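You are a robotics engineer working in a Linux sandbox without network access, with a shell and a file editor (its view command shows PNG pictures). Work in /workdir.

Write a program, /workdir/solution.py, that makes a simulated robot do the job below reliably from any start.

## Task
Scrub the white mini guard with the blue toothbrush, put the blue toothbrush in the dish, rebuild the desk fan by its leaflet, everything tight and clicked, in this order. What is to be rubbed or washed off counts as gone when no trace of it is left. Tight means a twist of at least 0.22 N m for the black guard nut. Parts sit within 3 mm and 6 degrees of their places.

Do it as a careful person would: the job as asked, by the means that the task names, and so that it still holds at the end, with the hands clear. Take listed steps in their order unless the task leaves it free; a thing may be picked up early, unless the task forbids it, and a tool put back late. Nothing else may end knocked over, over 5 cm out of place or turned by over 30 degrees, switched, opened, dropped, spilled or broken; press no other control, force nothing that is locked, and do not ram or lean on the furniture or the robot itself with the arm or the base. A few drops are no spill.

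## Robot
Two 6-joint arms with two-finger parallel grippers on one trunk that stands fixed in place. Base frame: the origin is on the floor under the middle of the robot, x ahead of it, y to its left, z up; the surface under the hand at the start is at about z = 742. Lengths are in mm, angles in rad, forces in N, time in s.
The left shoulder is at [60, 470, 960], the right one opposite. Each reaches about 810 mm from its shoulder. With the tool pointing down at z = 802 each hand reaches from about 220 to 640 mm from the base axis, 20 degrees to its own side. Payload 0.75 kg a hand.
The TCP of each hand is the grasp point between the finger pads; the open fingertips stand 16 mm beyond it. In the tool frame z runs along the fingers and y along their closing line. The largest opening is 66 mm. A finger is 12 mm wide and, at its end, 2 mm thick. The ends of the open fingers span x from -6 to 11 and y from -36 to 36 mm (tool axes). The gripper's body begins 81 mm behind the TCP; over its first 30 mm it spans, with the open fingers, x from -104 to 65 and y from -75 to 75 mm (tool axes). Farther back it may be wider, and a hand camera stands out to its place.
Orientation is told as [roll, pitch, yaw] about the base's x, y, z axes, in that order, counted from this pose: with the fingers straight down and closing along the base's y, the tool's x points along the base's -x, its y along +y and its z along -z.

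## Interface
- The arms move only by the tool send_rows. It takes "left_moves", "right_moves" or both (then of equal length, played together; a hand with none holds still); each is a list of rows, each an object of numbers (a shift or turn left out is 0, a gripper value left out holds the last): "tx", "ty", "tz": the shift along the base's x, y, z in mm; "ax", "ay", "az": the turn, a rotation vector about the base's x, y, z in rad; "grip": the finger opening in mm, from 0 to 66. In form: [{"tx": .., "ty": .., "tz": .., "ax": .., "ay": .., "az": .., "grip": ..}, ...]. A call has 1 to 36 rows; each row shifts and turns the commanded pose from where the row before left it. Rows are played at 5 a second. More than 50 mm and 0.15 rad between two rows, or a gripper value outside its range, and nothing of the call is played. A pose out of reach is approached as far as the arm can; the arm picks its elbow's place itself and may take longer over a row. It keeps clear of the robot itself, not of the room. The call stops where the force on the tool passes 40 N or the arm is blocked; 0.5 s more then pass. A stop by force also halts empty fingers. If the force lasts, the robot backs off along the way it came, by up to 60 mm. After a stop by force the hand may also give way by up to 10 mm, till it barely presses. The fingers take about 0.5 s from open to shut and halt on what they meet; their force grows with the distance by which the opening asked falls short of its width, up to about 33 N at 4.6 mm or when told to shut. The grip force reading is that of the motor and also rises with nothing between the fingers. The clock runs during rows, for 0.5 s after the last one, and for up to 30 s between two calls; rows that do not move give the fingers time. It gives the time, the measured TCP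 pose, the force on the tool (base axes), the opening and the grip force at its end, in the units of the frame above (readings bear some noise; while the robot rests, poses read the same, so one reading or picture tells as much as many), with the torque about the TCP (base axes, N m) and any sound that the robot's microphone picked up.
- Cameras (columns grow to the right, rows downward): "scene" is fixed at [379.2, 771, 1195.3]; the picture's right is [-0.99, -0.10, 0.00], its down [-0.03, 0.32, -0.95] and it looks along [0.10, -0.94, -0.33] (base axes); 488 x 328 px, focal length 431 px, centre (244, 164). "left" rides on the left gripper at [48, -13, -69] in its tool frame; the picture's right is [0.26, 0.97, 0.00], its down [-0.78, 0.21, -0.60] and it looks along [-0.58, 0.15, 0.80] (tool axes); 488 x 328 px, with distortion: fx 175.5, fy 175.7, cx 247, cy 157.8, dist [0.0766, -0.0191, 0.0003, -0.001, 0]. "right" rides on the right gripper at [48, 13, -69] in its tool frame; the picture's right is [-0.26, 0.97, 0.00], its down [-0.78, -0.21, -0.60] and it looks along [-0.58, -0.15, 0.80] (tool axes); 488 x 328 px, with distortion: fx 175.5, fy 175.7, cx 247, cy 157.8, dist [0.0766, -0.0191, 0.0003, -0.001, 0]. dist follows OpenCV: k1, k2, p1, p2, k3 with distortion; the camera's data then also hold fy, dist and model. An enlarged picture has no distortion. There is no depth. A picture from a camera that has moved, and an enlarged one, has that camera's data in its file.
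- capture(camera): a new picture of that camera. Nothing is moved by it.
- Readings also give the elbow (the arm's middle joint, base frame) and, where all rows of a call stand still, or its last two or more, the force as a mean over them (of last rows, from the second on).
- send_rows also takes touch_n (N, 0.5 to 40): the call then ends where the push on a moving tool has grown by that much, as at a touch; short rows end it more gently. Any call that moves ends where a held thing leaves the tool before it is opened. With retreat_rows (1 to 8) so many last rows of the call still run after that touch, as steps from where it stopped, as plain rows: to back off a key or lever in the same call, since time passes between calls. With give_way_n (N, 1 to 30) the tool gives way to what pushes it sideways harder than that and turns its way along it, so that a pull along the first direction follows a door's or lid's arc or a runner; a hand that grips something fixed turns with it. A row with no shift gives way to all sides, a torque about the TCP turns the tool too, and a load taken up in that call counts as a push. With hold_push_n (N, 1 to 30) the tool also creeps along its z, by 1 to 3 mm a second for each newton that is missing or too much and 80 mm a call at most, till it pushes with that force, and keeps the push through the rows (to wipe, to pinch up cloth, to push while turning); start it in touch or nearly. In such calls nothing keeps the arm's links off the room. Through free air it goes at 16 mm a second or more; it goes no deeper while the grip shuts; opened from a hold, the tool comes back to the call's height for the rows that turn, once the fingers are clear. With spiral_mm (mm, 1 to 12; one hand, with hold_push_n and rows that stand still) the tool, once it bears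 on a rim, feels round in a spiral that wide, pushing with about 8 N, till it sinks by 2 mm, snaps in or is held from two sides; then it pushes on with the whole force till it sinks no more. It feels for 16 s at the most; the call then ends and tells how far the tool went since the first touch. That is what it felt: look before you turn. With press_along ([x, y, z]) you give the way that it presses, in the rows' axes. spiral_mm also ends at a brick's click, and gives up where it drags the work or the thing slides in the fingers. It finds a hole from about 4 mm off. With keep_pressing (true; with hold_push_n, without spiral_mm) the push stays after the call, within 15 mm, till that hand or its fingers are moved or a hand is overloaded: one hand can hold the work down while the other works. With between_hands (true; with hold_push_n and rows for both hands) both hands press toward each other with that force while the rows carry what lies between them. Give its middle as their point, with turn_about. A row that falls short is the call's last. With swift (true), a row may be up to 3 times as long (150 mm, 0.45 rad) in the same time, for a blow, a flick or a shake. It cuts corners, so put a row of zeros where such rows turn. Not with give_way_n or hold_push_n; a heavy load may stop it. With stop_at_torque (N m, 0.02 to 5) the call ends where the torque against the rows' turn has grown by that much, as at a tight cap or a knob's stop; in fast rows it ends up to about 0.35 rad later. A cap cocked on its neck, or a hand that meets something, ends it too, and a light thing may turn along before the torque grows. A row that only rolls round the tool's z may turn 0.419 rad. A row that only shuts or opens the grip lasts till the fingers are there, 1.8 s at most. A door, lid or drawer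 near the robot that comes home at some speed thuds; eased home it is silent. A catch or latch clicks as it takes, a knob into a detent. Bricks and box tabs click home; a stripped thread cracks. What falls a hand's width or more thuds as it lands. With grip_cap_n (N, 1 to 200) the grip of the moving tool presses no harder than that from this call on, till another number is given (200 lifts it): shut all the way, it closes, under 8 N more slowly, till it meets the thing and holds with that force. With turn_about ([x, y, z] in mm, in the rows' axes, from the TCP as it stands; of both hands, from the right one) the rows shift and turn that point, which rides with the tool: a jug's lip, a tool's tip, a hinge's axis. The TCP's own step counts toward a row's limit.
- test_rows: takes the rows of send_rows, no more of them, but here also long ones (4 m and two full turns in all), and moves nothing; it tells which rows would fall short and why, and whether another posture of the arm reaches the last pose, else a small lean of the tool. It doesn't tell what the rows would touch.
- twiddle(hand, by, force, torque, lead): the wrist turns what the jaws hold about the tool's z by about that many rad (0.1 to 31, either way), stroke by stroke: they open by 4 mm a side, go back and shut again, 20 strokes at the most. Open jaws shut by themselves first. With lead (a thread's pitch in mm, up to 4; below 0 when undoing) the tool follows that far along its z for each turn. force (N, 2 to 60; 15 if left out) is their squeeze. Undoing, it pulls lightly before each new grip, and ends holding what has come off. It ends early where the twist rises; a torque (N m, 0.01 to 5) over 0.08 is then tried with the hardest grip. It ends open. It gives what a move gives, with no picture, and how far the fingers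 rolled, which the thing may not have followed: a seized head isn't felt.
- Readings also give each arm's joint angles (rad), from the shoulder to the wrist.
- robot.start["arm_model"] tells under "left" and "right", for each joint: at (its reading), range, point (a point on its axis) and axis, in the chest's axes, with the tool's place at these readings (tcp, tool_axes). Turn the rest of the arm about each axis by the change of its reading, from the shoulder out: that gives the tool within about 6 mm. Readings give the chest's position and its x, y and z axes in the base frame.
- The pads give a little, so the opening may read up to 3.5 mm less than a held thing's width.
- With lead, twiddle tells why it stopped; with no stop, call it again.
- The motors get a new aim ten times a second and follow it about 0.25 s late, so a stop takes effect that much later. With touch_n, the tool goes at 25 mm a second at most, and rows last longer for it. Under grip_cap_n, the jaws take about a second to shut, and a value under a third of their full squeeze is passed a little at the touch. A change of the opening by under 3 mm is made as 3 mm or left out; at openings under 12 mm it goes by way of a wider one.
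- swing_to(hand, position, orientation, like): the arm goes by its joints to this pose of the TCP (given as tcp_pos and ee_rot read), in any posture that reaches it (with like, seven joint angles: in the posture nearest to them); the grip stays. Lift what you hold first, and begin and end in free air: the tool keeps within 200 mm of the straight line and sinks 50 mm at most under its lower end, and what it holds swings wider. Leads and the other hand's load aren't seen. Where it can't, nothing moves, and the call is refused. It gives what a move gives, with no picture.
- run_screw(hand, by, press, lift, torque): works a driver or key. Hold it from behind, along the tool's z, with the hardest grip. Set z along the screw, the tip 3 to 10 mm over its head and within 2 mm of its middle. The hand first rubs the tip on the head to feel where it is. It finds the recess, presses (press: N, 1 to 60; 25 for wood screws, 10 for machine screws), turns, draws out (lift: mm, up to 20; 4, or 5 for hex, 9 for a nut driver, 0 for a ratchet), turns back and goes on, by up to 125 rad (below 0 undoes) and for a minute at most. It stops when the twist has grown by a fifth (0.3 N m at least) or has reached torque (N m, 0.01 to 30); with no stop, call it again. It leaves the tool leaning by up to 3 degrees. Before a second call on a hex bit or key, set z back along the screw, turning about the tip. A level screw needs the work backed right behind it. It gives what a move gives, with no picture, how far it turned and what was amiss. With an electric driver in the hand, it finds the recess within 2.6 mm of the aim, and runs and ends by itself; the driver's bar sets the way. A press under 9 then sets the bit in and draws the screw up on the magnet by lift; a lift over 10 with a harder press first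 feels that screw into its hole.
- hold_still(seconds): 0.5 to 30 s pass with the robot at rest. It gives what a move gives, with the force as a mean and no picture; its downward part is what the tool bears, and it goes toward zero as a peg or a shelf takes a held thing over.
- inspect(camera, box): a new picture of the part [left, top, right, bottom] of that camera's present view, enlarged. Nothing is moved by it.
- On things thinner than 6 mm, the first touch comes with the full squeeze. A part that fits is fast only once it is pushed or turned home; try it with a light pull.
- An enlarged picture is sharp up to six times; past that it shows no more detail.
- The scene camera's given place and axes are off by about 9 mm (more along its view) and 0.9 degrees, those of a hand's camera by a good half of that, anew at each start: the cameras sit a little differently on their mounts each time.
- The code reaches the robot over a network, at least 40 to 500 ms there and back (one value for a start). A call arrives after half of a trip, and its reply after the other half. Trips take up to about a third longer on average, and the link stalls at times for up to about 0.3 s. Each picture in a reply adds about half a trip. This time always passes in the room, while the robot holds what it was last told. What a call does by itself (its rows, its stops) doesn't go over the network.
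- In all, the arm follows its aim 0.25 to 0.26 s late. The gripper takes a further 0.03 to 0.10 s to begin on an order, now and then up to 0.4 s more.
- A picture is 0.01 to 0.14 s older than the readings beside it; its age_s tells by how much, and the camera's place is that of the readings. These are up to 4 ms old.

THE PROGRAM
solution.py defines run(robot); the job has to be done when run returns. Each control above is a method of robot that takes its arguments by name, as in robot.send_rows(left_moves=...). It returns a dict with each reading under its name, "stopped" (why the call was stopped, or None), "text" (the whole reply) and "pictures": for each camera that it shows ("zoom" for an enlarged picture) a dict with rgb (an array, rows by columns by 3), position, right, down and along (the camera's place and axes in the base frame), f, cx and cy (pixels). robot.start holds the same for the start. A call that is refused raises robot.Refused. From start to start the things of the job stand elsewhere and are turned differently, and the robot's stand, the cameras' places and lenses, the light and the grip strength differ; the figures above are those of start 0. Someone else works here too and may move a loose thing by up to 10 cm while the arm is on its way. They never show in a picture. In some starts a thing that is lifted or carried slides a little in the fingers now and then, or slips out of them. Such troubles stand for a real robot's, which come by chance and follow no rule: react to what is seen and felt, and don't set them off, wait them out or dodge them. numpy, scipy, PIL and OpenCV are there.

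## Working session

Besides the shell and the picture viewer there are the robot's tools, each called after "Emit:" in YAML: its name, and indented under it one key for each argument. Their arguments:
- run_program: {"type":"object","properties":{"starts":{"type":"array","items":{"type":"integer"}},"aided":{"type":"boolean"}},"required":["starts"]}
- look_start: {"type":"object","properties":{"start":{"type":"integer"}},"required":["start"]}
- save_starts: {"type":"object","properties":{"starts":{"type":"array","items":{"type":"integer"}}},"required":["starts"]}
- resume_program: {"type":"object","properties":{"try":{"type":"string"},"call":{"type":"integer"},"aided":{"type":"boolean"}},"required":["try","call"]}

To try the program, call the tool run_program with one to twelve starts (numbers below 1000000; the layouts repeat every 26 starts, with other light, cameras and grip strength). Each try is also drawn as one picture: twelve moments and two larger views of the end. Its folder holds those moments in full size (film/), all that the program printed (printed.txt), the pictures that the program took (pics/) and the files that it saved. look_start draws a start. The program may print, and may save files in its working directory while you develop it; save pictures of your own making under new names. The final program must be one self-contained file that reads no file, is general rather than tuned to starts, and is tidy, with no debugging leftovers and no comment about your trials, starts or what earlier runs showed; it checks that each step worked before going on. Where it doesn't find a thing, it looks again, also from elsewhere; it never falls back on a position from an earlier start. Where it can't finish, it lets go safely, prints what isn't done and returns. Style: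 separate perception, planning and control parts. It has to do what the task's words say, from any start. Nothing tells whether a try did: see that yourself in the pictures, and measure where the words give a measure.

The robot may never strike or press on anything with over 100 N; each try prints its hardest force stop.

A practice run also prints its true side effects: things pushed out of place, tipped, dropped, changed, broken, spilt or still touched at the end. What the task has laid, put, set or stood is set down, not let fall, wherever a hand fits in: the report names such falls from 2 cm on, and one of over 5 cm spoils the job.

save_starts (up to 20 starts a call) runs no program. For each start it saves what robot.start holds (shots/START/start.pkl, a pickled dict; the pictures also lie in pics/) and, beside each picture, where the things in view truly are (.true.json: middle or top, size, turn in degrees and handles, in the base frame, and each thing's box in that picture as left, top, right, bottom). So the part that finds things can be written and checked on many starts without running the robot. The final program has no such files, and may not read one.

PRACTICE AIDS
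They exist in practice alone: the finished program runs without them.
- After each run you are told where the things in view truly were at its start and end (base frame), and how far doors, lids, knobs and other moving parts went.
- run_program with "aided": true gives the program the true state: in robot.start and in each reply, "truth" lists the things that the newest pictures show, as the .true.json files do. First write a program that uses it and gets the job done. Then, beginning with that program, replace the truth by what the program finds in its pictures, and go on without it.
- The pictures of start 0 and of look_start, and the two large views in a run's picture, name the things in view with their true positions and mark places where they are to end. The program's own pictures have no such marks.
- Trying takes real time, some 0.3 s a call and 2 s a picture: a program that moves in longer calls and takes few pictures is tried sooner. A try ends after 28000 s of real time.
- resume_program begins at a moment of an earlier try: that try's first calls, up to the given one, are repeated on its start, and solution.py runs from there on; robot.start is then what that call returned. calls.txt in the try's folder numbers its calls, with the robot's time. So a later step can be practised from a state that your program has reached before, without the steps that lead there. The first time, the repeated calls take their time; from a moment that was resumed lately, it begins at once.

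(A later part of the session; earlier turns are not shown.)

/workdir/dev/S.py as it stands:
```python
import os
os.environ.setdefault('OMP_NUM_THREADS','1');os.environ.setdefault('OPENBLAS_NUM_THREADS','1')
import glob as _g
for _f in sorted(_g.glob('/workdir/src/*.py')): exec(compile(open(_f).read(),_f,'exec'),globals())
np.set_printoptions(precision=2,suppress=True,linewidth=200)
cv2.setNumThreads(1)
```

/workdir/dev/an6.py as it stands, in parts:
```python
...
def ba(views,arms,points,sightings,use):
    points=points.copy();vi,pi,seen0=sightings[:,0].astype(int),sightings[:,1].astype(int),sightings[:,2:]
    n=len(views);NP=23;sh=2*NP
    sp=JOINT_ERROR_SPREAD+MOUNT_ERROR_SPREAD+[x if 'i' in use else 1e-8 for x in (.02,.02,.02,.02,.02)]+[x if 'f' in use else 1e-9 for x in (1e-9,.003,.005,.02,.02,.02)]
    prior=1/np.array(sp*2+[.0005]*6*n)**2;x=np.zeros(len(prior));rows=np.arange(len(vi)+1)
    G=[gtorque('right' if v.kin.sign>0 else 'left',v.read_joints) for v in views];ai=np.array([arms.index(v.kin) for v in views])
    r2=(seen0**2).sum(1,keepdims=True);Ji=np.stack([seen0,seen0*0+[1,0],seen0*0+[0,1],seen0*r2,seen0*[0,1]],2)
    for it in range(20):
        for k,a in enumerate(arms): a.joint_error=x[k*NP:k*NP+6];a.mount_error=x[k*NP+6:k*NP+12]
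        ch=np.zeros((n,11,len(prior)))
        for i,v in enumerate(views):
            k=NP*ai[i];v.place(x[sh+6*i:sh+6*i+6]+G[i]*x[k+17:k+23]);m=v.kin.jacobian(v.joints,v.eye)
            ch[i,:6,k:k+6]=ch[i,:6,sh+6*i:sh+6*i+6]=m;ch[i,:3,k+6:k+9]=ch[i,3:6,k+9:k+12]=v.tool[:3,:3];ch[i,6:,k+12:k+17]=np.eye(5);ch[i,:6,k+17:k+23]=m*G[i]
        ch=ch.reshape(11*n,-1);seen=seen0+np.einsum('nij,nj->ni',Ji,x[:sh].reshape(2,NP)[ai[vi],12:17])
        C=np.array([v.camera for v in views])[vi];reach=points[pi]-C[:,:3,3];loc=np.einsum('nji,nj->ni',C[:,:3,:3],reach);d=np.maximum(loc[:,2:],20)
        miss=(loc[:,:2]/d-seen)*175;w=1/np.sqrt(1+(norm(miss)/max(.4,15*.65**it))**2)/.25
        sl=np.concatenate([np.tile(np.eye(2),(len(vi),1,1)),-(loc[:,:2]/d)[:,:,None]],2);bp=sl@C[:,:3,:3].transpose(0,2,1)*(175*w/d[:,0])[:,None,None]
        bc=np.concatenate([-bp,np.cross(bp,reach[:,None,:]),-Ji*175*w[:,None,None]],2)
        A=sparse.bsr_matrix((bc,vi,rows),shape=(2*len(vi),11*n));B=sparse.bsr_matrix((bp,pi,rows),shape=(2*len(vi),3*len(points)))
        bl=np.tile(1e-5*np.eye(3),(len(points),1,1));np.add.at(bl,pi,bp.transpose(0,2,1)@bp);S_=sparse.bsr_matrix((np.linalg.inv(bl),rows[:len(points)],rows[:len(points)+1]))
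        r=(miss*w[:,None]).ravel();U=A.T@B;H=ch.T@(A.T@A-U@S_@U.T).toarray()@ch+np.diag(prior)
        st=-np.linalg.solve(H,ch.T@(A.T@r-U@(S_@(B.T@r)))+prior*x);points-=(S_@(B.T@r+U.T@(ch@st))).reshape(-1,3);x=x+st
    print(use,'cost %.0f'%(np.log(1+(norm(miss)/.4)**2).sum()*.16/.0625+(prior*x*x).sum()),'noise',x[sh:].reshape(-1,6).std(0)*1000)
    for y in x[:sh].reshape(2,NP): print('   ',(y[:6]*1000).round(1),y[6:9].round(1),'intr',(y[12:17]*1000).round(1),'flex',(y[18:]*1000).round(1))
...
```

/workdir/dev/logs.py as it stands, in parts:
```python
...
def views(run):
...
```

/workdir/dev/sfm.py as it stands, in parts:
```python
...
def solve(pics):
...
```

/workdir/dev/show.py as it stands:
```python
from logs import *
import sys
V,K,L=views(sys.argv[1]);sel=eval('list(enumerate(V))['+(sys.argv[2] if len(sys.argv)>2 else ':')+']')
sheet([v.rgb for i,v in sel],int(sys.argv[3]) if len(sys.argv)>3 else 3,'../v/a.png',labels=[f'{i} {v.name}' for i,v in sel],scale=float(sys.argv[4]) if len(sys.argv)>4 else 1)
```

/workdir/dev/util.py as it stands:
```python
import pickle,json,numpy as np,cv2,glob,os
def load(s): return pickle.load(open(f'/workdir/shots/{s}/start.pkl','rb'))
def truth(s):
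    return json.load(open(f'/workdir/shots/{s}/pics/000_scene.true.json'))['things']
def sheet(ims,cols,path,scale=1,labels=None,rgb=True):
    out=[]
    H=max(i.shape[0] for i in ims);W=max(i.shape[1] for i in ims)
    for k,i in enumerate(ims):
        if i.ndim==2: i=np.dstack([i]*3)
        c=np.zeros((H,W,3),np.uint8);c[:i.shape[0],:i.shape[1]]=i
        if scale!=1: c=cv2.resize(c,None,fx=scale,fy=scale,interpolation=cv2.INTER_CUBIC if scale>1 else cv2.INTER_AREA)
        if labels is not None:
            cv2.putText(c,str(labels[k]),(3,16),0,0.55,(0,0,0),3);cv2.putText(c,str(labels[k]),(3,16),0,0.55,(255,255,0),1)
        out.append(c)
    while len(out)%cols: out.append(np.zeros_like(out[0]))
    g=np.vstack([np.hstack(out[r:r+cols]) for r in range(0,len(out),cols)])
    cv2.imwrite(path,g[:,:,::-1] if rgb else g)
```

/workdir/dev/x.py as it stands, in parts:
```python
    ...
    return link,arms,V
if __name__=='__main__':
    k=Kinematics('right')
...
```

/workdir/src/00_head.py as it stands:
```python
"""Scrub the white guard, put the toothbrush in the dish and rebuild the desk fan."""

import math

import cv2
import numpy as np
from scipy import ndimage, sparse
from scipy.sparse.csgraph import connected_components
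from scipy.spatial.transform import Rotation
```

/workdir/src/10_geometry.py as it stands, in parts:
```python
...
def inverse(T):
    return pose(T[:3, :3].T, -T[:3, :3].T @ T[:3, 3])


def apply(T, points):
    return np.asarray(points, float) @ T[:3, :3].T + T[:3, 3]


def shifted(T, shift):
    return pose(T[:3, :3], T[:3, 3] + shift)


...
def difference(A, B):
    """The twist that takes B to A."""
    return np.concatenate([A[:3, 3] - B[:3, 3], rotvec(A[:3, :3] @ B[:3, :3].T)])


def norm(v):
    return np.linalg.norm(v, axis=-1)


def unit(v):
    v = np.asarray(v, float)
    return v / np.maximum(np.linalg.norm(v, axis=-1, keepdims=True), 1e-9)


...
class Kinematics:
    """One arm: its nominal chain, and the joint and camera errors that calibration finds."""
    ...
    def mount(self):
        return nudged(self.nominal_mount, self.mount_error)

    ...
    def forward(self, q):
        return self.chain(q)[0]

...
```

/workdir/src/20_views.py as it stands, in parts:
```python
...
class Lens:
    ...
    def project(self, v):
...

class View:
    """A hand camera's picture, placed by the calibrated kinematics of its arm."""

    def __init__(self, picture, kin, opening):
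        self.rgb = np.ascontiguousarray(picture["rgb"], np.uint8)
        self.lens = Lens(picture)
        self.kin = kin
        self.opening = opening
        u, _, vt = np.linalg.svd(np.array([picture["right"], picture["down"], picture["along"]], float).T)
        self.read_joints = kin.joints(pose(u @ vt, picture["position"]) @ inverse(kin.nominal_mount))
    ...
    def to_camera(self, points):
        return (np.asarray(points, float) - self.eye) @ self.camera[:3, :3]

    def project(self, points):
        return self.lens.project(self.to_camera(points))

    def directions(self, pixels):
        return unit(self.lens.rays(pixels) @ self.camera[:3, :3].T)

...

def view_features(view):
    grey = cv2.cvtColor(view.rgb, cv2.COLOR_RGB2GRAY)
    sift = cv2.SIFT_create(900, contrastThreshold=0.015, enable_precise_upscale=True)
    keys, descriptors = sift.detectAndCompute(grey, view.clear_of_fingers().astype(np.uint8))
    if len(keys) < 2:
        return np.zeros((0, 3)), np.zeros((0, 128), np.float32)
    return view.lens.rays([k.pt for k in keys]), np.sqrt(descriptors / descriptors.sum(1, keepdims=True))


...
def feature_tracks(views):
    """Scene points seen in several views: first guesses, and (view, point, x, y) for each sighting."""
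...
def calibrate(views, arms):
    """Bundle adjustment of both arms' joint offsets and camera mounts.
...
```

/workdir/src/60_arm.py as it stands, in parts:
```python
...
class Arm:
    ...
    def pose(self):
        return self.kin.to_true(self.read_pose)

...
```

```bash
cd /workdir/dev && cat > an8.py <<'E'
from x import *
from logs import *
import sys
from scipy.optimize import least_squares
def ba(V,K,extras,iters=22):
    # generic numeric-jacobian BA on extra parameters
    pts,S_=feature_tracks(V);vi,pi,seen=S_[:,0].astype(int),S_[:,1].astype(int),S_[:,2:]
    n=len(V);names=['j']*6+['m']*6;sp=JOINT_ERROR_SPREAD+MOUNT_ERROR_SPREAD
    ALL={'lens':[.01,.01,.01,.005],'sh':[3,3,3],'len':[2,2],'flex':[.005]*3,'base':[.01,.01]}
    for e in extras: names+=[e]*len(ALL[e]);sp=sp+ALL[e]
    names=np.array(names);m=len(sp);x=np.zeros(2*m+6*n);prior=1/np.array(sp*2+[READING_NOISE]*6*n)**2
    arm=np.array([SIDES.index(v.side) for v in V])
    def cam(v,p,nz):
        k=Kinematics(v.side);q=v.read_joints+p[:6]+nz;k.mount_error=p[6:12]
        if 'sh' in extras: k.shoulder=k.shoulder+p[names=='sh']
        if 'len' in extras: k.UPPER_ARM+=p[names=='len'][0];k.FOREARM+=p[names=='len'][1]
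        if 'flex' in extras:
            tool,P,ax=k.chain(q);c=[(.8,P[1]+.7*(P[2]-P[1])),(.75,P[2]+.62*(P[3]-P[2])),(.85,P[3]+75*tool[:3,2])]
            for f,j,s in zip(p[names=='flex'],(1,2,4),(0,1,2)): q[j]+=f*sum(np.cross(w*(y-P[j]),-9.81*UP)@ax[j] for w,y in c[s:])/1000
        T=k.forward(q)@k.mount
        if 'base' in extras: T=pose(rot([*p[names=='base'],0]),k.shoulder)@shifted(T,-k.shoulder)
        return T
    rows=np.arange(len(vi)+1);focal=np.array([v.lens.focal[0] for v in V])[vi]
    for it in range(iters):
        chain=np.zeros((n,10,len(x)));C=[]
        for i,v in enumerate(V):
            p=x[arm[i]*m:arm[i]*m+m];nz=x[2*m+6*i:2*m+6*i+6];T=cam(v,p,nz);C.append(T)
            if it%5==0:
                v.J=np.array([difference(cam(v,p+1e-5*np.eye(m)[j],nz),T)*1e5 for j in range(m)]).T
            chain[i,:6,arm[i]*m:arm[i]*m+m]=v.J;chain[i,:6,2*m+6*i:2*m+6*i+6]=v.J[:,:6]
            if 'lens' in extras: chain[i,6:,arm[i]*m+np.flatnonzero(names=='lens')]=np.eye(4)
        chain=chain.reshape(10*n,-1);cams=np.array(C)[vi]
        lens=x[:2*m].reshape(2,m)[:,names=='lens'][arm[vi]] if 'lens' in extras else np.zeros((len(vi),4))
        D=np.stack([seen,np.tile([1,0],(len(vi),1)),np.tile([0,1],(len(vi),1)),seen*(seen**2).sum(1,keepdims=True)],2)
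        reach=pts[pi]-cams[:,:3,3];local=np.einsum('nji,nj->ni',cams[:,:3,:3],reach);depth=np.maximum(local[:,2:],20)
        miss=(local[:,:2]/depth-seen-np.einsum('nij,nj->ni',D,lens))*focal[:,None]
        w=1/np.sqrt(1+(norm(miss)/max(.4,15*.7**it))**2)/.25
        slope=np.concatenate([np.tile(np.eye(2),(len(vi),1,1)),-(local[:,:2]/depth)[:,:,None]],2)
        bp=slope@cams[:,:3,:3].transpose(0,2,1)*(focal*w/depth[:,0])[:,None,None]
        bc=np.concatenate([-bp,np.cross(bp,reach[:,None,:]),-D*(focal*w)[:,None,None]],2)
        A=sparse.bsr_matrix((bc,vi,rows),shape=(2*len(vi),10*n));B=sparse.bsr_matrix((bp,pi,rows),shape=(2*len(vi),3*len(pts)))
        bl=np.tile(1e-5*np.eye(3),(len(pts),1,1));np.add.at(bl,pi,bp.transpose(0,2,1)@bp)
        spd=sparse.bsr_matrix((np.linalg.inv(bl),rows[:len(pts)],rows[:len(pts)+1]));r=(miss*w[:,None]).ravel();cp=A.T@B
        H=chain.T@(A.T@A-cp@spd@cp.T).toarray()@chain+np.diag(prior)
        st=-np.linalg.solve(H,chain.T@(A.T@r-cp@(spd@(B.T@r)))+prior*x)
        pts-=(spd@(B.T@r+cp.T@(chain@st))).reshape(-1,3);x+=st
    cnt=np.bincount(pi);sd=np.sqrt(np.linalg.inv(bl)[:,2,2]);ok=(sd<.7)&(abs(pts[:,2]-742)<6)
    h=np.histogram(pts[ok,2],np.arange(736,748.1,.5))[0]
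    print(extras,len(pts),'cost %.0f med %.3f nz %.2f'%(np.log(1+(norm(miss)/.4)**2).sum()*2.56+(prior*x*x).sum(),np.median(norm(miss)),1e3*x[2*m:].std()),'zmode',736.25+.5*np.convolve(h,[1,2,1],'same').argmax(),ok.sum())
    sc=np.where(np.array(sp)<1,1e3,1)
    for a in (0,1): print('   ',np.round(x[a*m:a*m+m]*sc,1))
if __name__=='__main__':
  print({tuple(np.round(load(s)['chest position'])) for s in range(26)})
  for s in (4,6):
    V,K,L=views(f'015_start{s}')
    for nm,W in (('full',V[0::2]),('zoom',V[1::2])):
        print(s,nm,W[0].rgb.shape,W[0].lens.focal,W[0].lens.centre)
        for ex in ([],['lens']): ba(W,K,ex)
E
python3 an8.py
```

```text
{(np.float64(-0.0), np.float64(0.0), np.float64(960.0))}
4 full (328, 488, 3) [175.5 175.7] [246.5 157.3]
[] 624 cost 5073 med 0.197 nz 0.26 zmode 744.75 6
    [ 23.7   1.9 -10.4 -35.5  -3.8 -59.5   6.2   1.1   5.5   4.7   2.4   0.7]
    [-15.4   2.8 -10.2   4.9  50.8  25.   -8.1  -0.9   6.    5.    1.2   0.3]
['lens'] 624 cost 5084 med 0.198 nz 0.25 zmode 745.25 6
    [ 24.2   2.3 -10.9 -34.7  -3.6 -59.7   6.5   1.1   4.8   4.7   1.6   0.7  -1.8   0.3  -1.3  -0.7]
    [-15.2   3.4 -10.9   5.6  51.1  24.3  -7.1  -0.3   3.7   4.6  -1.4   0.2  -6.1  -2.   -3.4   0.1]
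4 zoom (327, 488, 3) [254.5 254.5] [246.7 218. ]
[] 729 cost 7049 med 0.207 nz 0.27 zmode 745.75 21
    [ 23.3   1.9  -9.6 -35.5  -3.3 -60.3   6.9   1.2   4.7   4.2   0.4   0.7]
    [-14.8   2.1  -9.1   4.9  50.8  24.5  -7.9  -1.    5.8   4.7  -0.2   0.3]
['lens'] 729 cost 6992 med 0.204 nz 0.27 zmode 745.75 19
    [ 24.3   1.8  -9.6 -35.3  -3.6 -60.6   7.2   1.    4.3   4.9   1.6   0.7  -2.2   0.8   1.3  -0.9]
    [-14.7   2.9  -9.6   4.9  51.   24.2  -7.7  -0.8   6.2   3.5  -0.2   0.3  -0.2  -1.7   1.8   1.4]
6 full (328, 488, 3) [175.5 175.7] [246.5 157.3]
[] 520 cost 4589 med 0.205 nz 0.18 zmode 743.75 7
    [ 18.2   4.9  -7.9 -52.1  -2.6  45.3  -0.6  -0.3  -0.8  -0.8   0.5  -0.8]
    [-10.7  -0.3  -5.3  31.7   6.3  54.2  -3.4  -1.4  15.3  -7.   -6.3   1. ]
['lens'] 520 cost 4558 med 0.201 nz 0.18 zmode 744.75 6
    [ 18.2   5.2  -8.2 -51.5  -2.6  45.3  -0.2  -0.2  -1.6  -1.2  -0.2  -0.8  -2.9  -0.7  -1.3  -0.2]
    [-10.4   0.4  -6.3  32.3   6.7  54.2  -2.9  -1.   13.6  -7.   -7.9   1.   -4.1  -1.1  -2.8  -0.7]
6 zoom (327, 488, 3) [254.5 254.5] [246.7 218. ]
[] 529 cost 5850 med 0.207 nz 0.18 zmode 744.25 16
    [ 18.    3.7  -7.4 -51.9  -2.1  45.1  -0.1  -0.2  -1.1  -0.9  -1.2  -0.8]
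    [-10.8   0.3  -7.   32.1   7.5  54.4  -3.4  -1.2  14.6  -5.9  -7.2   1. ]
['lens'] 529 cost 5795 med 0.199 nz 0.18 zmode 744.25 16
    [ 18.5   3.3  -7.2 -51.9  -2.3  44.9  -0.1  -0.4  -1.1   0.2   1.3  -0.7  -1.    0.9   2.9  -1.7]
    [-10.8   0.4  -6.9  32.1   7.5  54.1  -3.   -1.   14.4  -6.6  -6.9   1.   -1.5  -0.8   1.1   0.6]
```

```bash
cd /workdir/dev && cat > an9.py <<'E'
from an8 import *
import an8,functools
for s in (4,6,5):
    V,K,L=views(f'015_start{s}');W=V[1::2];tr=feature_tracks(W);an8.feature_tracks=lambda v:(tr[0].copy(),tr[1])
    for ex in ([],['flex'],['len'],['sh','base']): ba(W,K,ex)
E
python3 an9.py
```

```text
[] 729 cost 7049 med 0.207 nz 0.27 zmode 745.75 21
    [ 23.3   1.9  -9.6 -35.5  -3.3 -60.3   6.9   1.2   4.7   4.2   0.4   0.7]
    [-14.8   2.1  -9.1   4.9  50.8  24.5  -7.9  -1.    5.8   4.7  -0.2   0.3]
['flex'] 729 cost 7040 med 0.205 nz 0.26 zmode 745.75 20
    [ 23.5  -0.3 -13.5 -35.3  -2.9 -60.6   6.9   1.2   4.7   4.1   0.3   0.7   0.2   1.2  -1.3]
    [-15.2   0.9   4.    5.4  51.3  23.9  -7.9  -1.    5.4   4.8  -0.2   0.3   0.   -3.2   1.1]
['len'] 729 cost 7030 med 0.206 nz 0.25 zmode 747.25 18
    [ 25.9   2.5 -11.1 -34.9  -2.9 -60.1   6.6   1.3   4.2   4.2   0.4   0.7  -1.4  -2.3]
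    [-12.2   2.1 -10.1   5.8  51.1  25.1  -8.1  -1.1   5.    4.6  -0.3   0.3  -1.7  -1.9]
['sh', 'base'] 729 cost 7017 med 0.207 nz 0.24 zmode 745.25 22
    [ 22.8  -2.2 -10.  -33.8  -2.4 -60.7   6.9   1.2   4.7   4.2   0.3   0.7  -0.8   2.4  -0.5   3.5   2.3]
    [ -9.7   5.8 -10.4   5.6  50.4  26.   -8.   -1.1   6.1   4.6  -0.    0.3   0.8  -2.4   0.5   1.6  -2.3]
[] 529 cost 5850 med 0.207 nz 0.18 zmode 744.25 16
    [ 18.    3.7  -7.4 -51.9  -2.1  45.1  -0.1  -0.2  -1.1  -0.9  -1.2  -0.8]
    [-10.8   0.3  -7.   32.1   7.5  54.4  -3.4  -1.2  14.6  -5.9  -7.2   1. ]
['flex'] 529 cost 5846 med 0.207 nz 0.18 zmode 744.75 16
    [ 18.    1.8  -4.7 -51.7  -2.   44.8  -0.1  -0.2  -1.2  -1.   -1.2  -0.8   0.2  -0.5   0.9]
    [-11.   -1.6  -6.4  32.3   7.8  54.   -3.4  -1.2  14.5  -5.8  -7.2   1.    0.2   0.1  -0.3]
['len'] 529 cost 5816 med 0.207 nz 0.18 zmode 744.75 12
    [ 19.    3.7  -8.1 -51.7  -2.   45.3  -0.2  -0.2  -1.3  -0.9  -1.3  -0.8  -0.3  -0.8]
    [-10.3   1.5  -8.4  32.3   7.5  54.5  -3.5  -1.3  14.6  -5.9  -7.2   1.    0.   -1.4]
['sh', 'base'] 529 cost 5844 med 0.205 nz 0.18 zmode 747.25 16
    [ 16.5   1.1  -7.9 -50.7  -1.   45.3  -0.   -0.2  -1.3  -0.9  -1.5  -0.8  -0.6   0.5  -0.6   4.   -0. ]
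    [-8.6  1.9 -7.2 31.9  7.  54.7 -3.4 -1.2 14.9 -5.9 -7.1  1.   0.6 -0.5  0.6  2.   0. ]
[] 850 cost 7610 med 0.189 nz 0.22 zmode 745.75 18
    [-11.2   0.8  -6.4  31.3   1.6 -32.1   3.    1.1   2.9  -9.6  -1.8   0.3]
    [  8.   -1.2  -1.5 -25.7 -11.  -51.8  -4.7  -3.3  -2.6  -0.7   2.2  -0.7]
['flex'] 850 cost 7607 med 0.189 nz 0.22 zmode 745.75 18
    [-11.    0.2  -3.4  31.5   1.9 -32.2   3.1   1.    2.7  -9.7  -1.8   0.3   0.   -0.7  -1.5]
    [  7.8  -2.5   3.  -25.5 -10.8 -52.   -4.6  -3.3  -2.7  -0.5   2.2  -0.7   0.1  -1.    0.6]
['len'] 850 cost 7606 med 0.189 nz 0.23 zmode 745.75 18
    [-10.3   1.2  -6.8  31.5   1.6 -31.9   3.    1.1   2.8  -9.7  -1.8   0.3  -0.2  -0.4]
    [  8.2  -0.4  -2.3 -25.5 -11.  -51.5  -4.7  -3.3  -2.7  -0.6   2.2  -0.7  -0.4  -0.8]
['sh', 'base'] 850 cost 7593 med 0.189 nz 0.21 zmode 745.25 18
    [ -8.9   4.1  -6.9  31.    1.3 -31.3   3.    1.    3.   -9.6  -1.8   0.3   0.4   0.6   0.1  -0.5  -3.1]
    [  6.9  -3.7  -1.5 -25.4 -10.8 -52.4  -4.6  -3.3  -2.7  -0.5   2.1  -0.7  -0.4  -0.6  -0.1  -0.1   3.1]
```

```bash
cd /workdir/dev && python3 -c "
from logs import *
V,K,L=views('008');print([(i,v.name,v.side) for i,v in enumerate(V) if i>=28])" && python3 show.py 008 28: 6 .62
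```

```text
[(28, 'gripper', 'left'), (29, 'gripper', 'left'), (30, 'motor_full', 'right'), (31, 'motor', 'right'), (32, 'motor', 'right'), (33, 'motor_full', 'right'), (34, 'motor', 'right'), (35, 'motor', 'right'), (36, 'motor_full', 'right'), (37, 'motor', 'right'), (38, 'motor', 'right'), (39, 'brush_full', 'right'), (40, 'brush', 'right'), (41, 'brush', 'right'), (42, 'brush_full', 'right'), (43, 'brush', 'right'), (44, 'brush', 'right'), (45, 'dish_full', 'right'), (46, 'dish', 'right'), (47, 'teal_full', 'right'), (48, 'teal', 'right'), (49, 'teal', 'right'), (50, 'teal', 'right'), (51, 'teal_full', 'right'), (52, 'teal', 'right'), (53, 'teal', 'right'), (54, 'teal', 'right'), (55, 'cap_full', 'right'), (56, 'cap', 'right'), (57, 'white_full', 'left'), (58, 'white', 'left'), (59, 'white', 'left'), (60, 'white', 'left'), (61, 'white', 'left'), (62, 'white_full', 'left'), (63, 'white', 'left'), (64, 'white', 'left'), (65, 'white', 'left'), (66, 'white', 'left'), (67, 'imp_full', 'left'), (68, 'imp', 'left'), (69, 'imp', 'left'), (70, 'nut_full', 'left'), (71, 'nut', 'left')]
```

View /workdir/v/a.png

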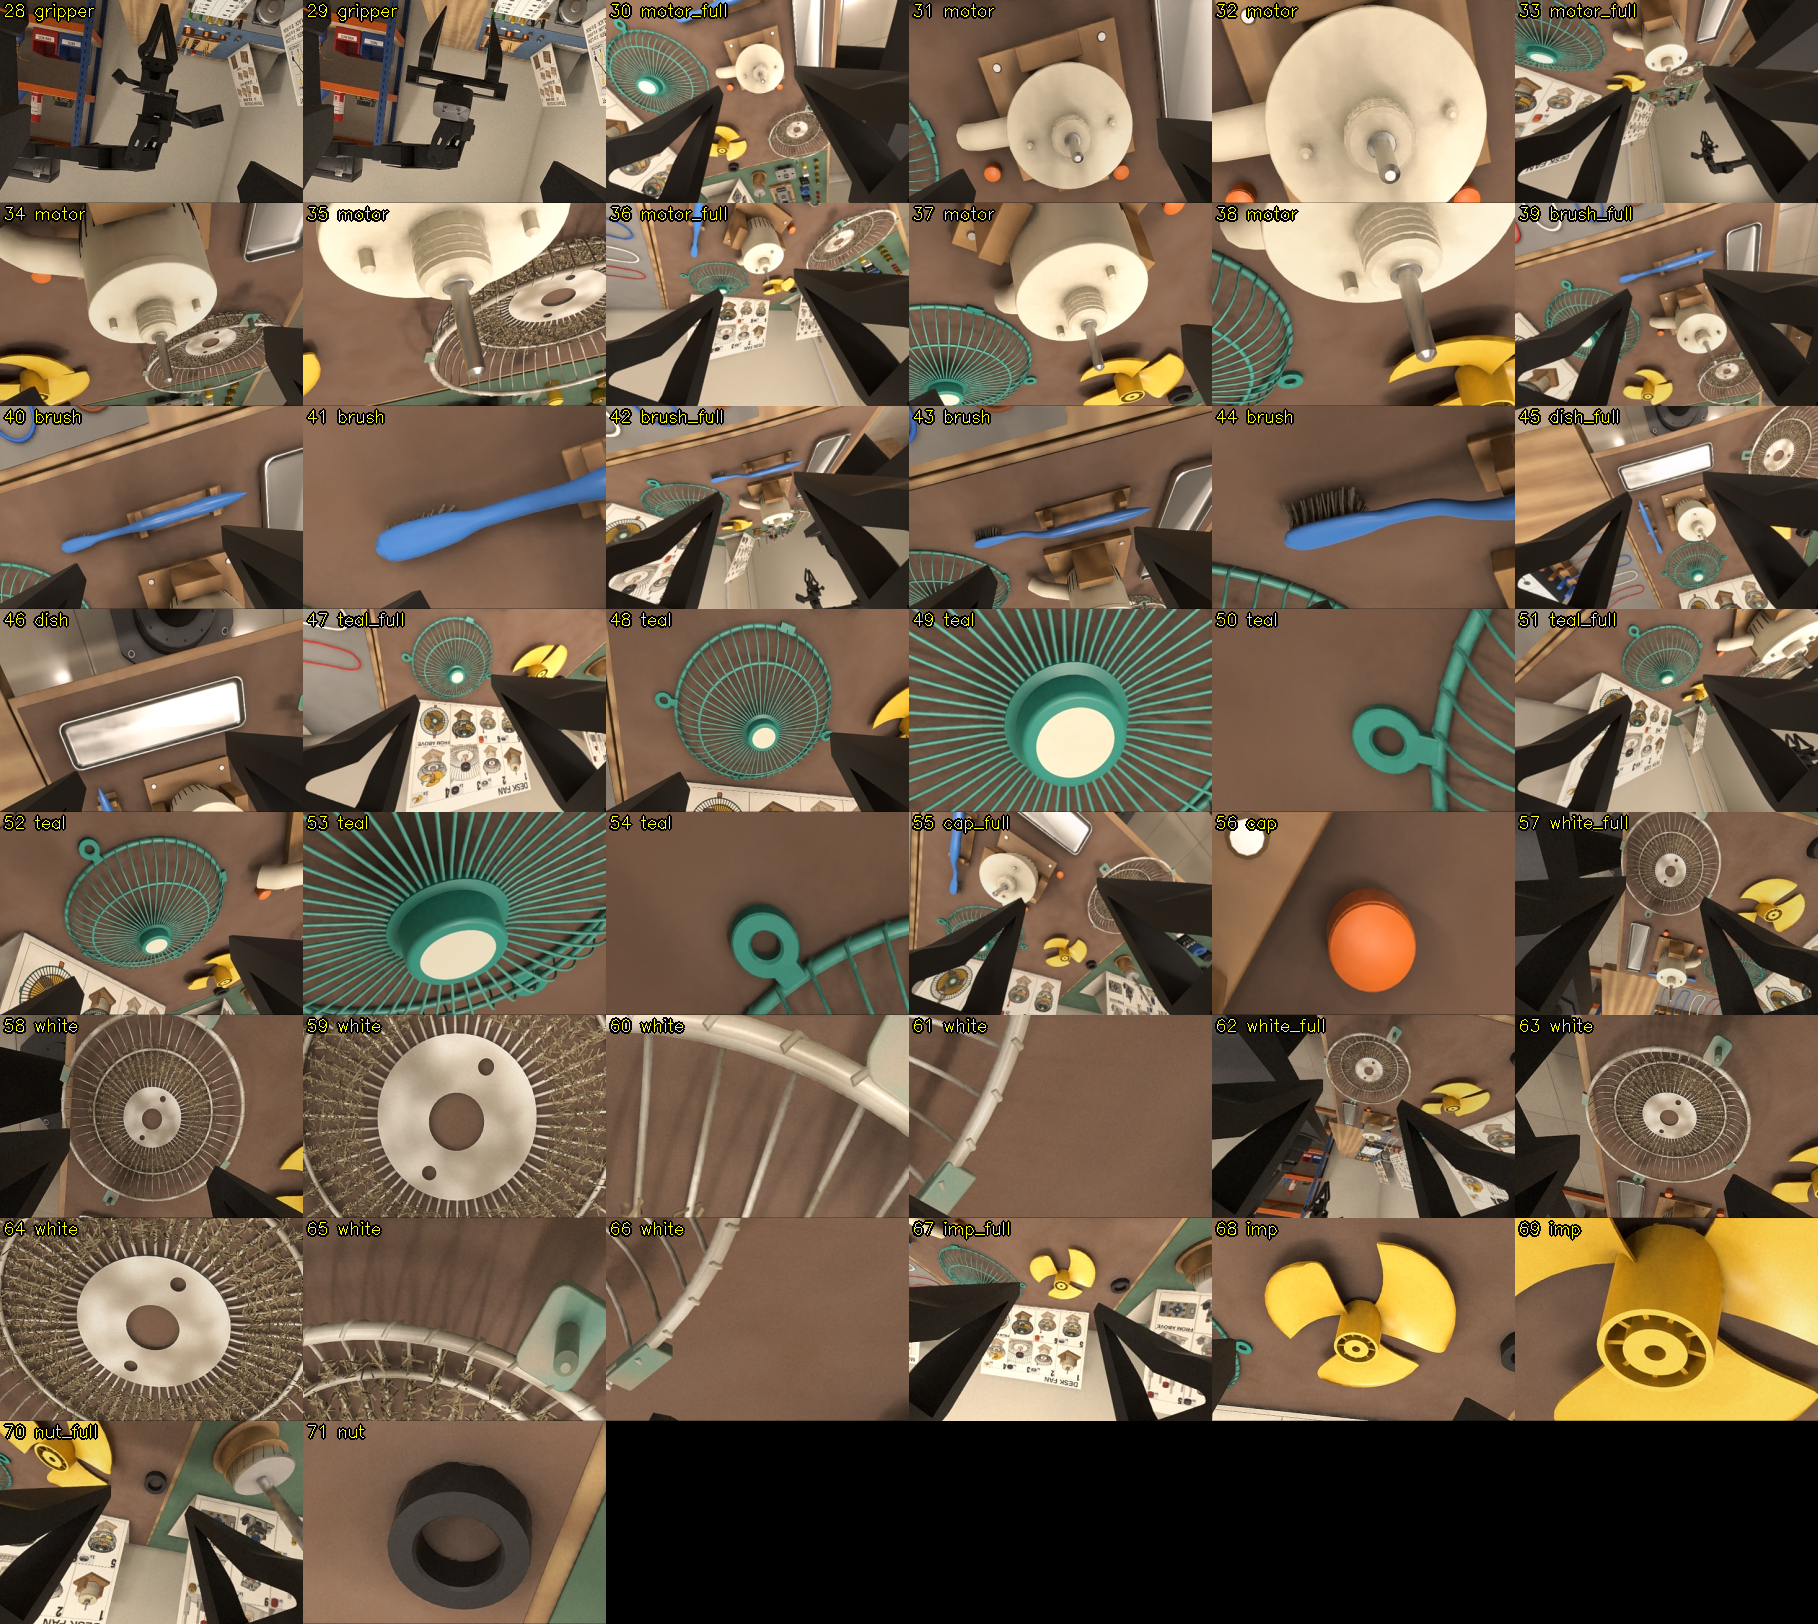

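```bash
cd /workdir && python3 - <<'E'
s=open('src/20_views.py').read()
s=s.replace('''class View:
''','''def finger_planes():
    """The faces of a hull round one finger, its pad lying in the tool's plane y = 0."""
    sections = [(17, -5, 9, 4), (0, -10, 14, 12), (-44, -28, 28, 26), (-62, -28, 28, 30)]
    return ConvexHull([(x, y, z) for z, back, front, thick in sections
                       for x in (back, front) for y in (-0.5, thick)]).equations


FINGER_PLANES = finger_planes()


class View:
''')
s=s.replace('''

def view_features''','''
    def behind_fingers(self, points):
        """Which of these points the hand's own fingers hide."""
        eye, ends = self.kin.mount[:3, 3], apply(inverse(self.tool), points)
        hidden = np.zeros(ends.shape[:-1], bool)
        for sign in (1, -1):
            normals = FINGER_PLANES[:, :3] * [1, sign, 1]
            outside = normals @ eye + FINGER_PLANES[:, 3] - FINGER_PLANES[:, 1] * self.opening / 2
            rate = (ends - eye) @ normals.T
            crossing = -outside / np.where(np.abs(rate) < 1e-9, 1e-9, rate)
            hidden |= np.where(rate < 0, crossing, 0).max(-1) < np.where(rate >= 0, crossing, 1).min(-1)
        return hidden

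    @functools.cached_property
    def clear(self):
        """Mask of the pixels that show something other than the fingers."""
        width, height = self.lens.size
        pixels = np.stack(np.meshgrid(np.linspace(0, width - 1, width // 4), np.linspace(0, height - 1, height // 4)), -1)
        hidden = self.behind_fingers(self.eye + 500 * self.directions(pixels)).reshape(pixels.shape[:2])
        return 1 - cv2.resize(cv2.dilate(hidden.astype(np.uint8), np.ones((3, 3))), (int(width), int(height)),
                              interpolation=cv2.INTER_NEAREST)

    @functools.cached_property
    def log_colour(self):
        return np.log(self.rgb.astype(np.float32) + 10)

    def in_picture(self, points):
        local = self.to_camera(points)
        pixels = self.lens.project(local)
        return (local[..., 2] > 10) & (pixels > 2).all(-1) & (pixels < self.lens.size - 3).all(-1)

    def sample(self, image, points):
        """The image's values where a two-dimensional array of points is seen."""
        pixels = np.clip(self.project(points), -9, 9999).astype(np.float32)
        return cv2.remap(image, pixels[..., 0], pixels[..., 1], cv2.INTER_LINEAR, borderMode=cv2.BORDER_REPLICATE)

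    def shows(self, points):
        return self.in_picture(points) & (self.sample(self.clear, points) > 0)


def view_features''')
s=s.replace("view.clear_of_fingers().astype(np.uint8)","view.clear")
open('src/20_views.py','w').write(s)
s=open('src/00_head.py').read()
s=s.replace("import math","import functools\nimport math").replace("from scipy.spatial.transform","from scipy.spatial import ConvexHull\nfrom scipy.spatial.transform")
open('src/00_head.py','w').write(s)
E
cd dev && cat > an10.py <<'E'
from logs import *
V,K,L=views('008');V2,_,_=views('010');V3,_,_=views('011')
ims=[]
for v in (V[36],V[70],V[47],V2[0],V2[7],V3[1]):
    im=v.rgb.copy();c,_=cv2.findContours(1-v.clear,0,1);cv2.drawContours(im,c,-1,(255,0,0),1);ims.append(im)
sheet(ims,3,'../v/a.png')
for s in (4,5,6,10):
    V,K,L=views(f'015_start{s}');print(calibrate(V[1::2],list(K.values())))
    L.append(('note',dict(cal={h:(k.joint_error,k.mount_error) for h,k in K.items()}),{}));pickle.dump(L,open(f'../runs/015_start{s}/log.pkl','wb'))
E
python3 an10.py; cat > an11.py <<'E'
from logs import *
import time,warnings;warnings.simplefilter('ignore')
xs=np.arange(820,200,-2.);ys=np.arange(500,-480,-2.)
ims=[]
for s in (4,5,6,10):
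    V,K,L=views(f'015_start{s}');t=time.time()
    for z in (750,):
        P=np.stack([*np.meshgrid(xs,ys,indexing='ij'),np.full((len(xs),len(ys)),z)],-1);st=[]
        for v in V[0::2]:
            c=v.sample(v.log_colour,P);ok=v.shows(P)&(unit(v.eye-P)[...,2]>.5);c[~ok]=np.nan;st.append(c)
        st=np.array(st);small=st[:,::5,::5].copy()
        for it in range(3):
            g=np.nan_to_num(np.nanmedian(small-np.nanmedian(small,0),(1,2)))[:,None,None];small-=g;st-=g
        m=np.nanmedian(st,0);ims.append(np.clip(np.nan_to_num(np.exp(m)-10),0,255).astype(np.uint8))
    print(time.time()-t)
sheet(ims,2,'../v/b.png',1.5)
E
python3 an11.py
```

```text
0.44434489659778326
0.4111337780941244
0.3939310236903646
0.4687056623394509
2.226499557495117
1.6120250225067139
1.7169806957244873
1.6418724060058594
```

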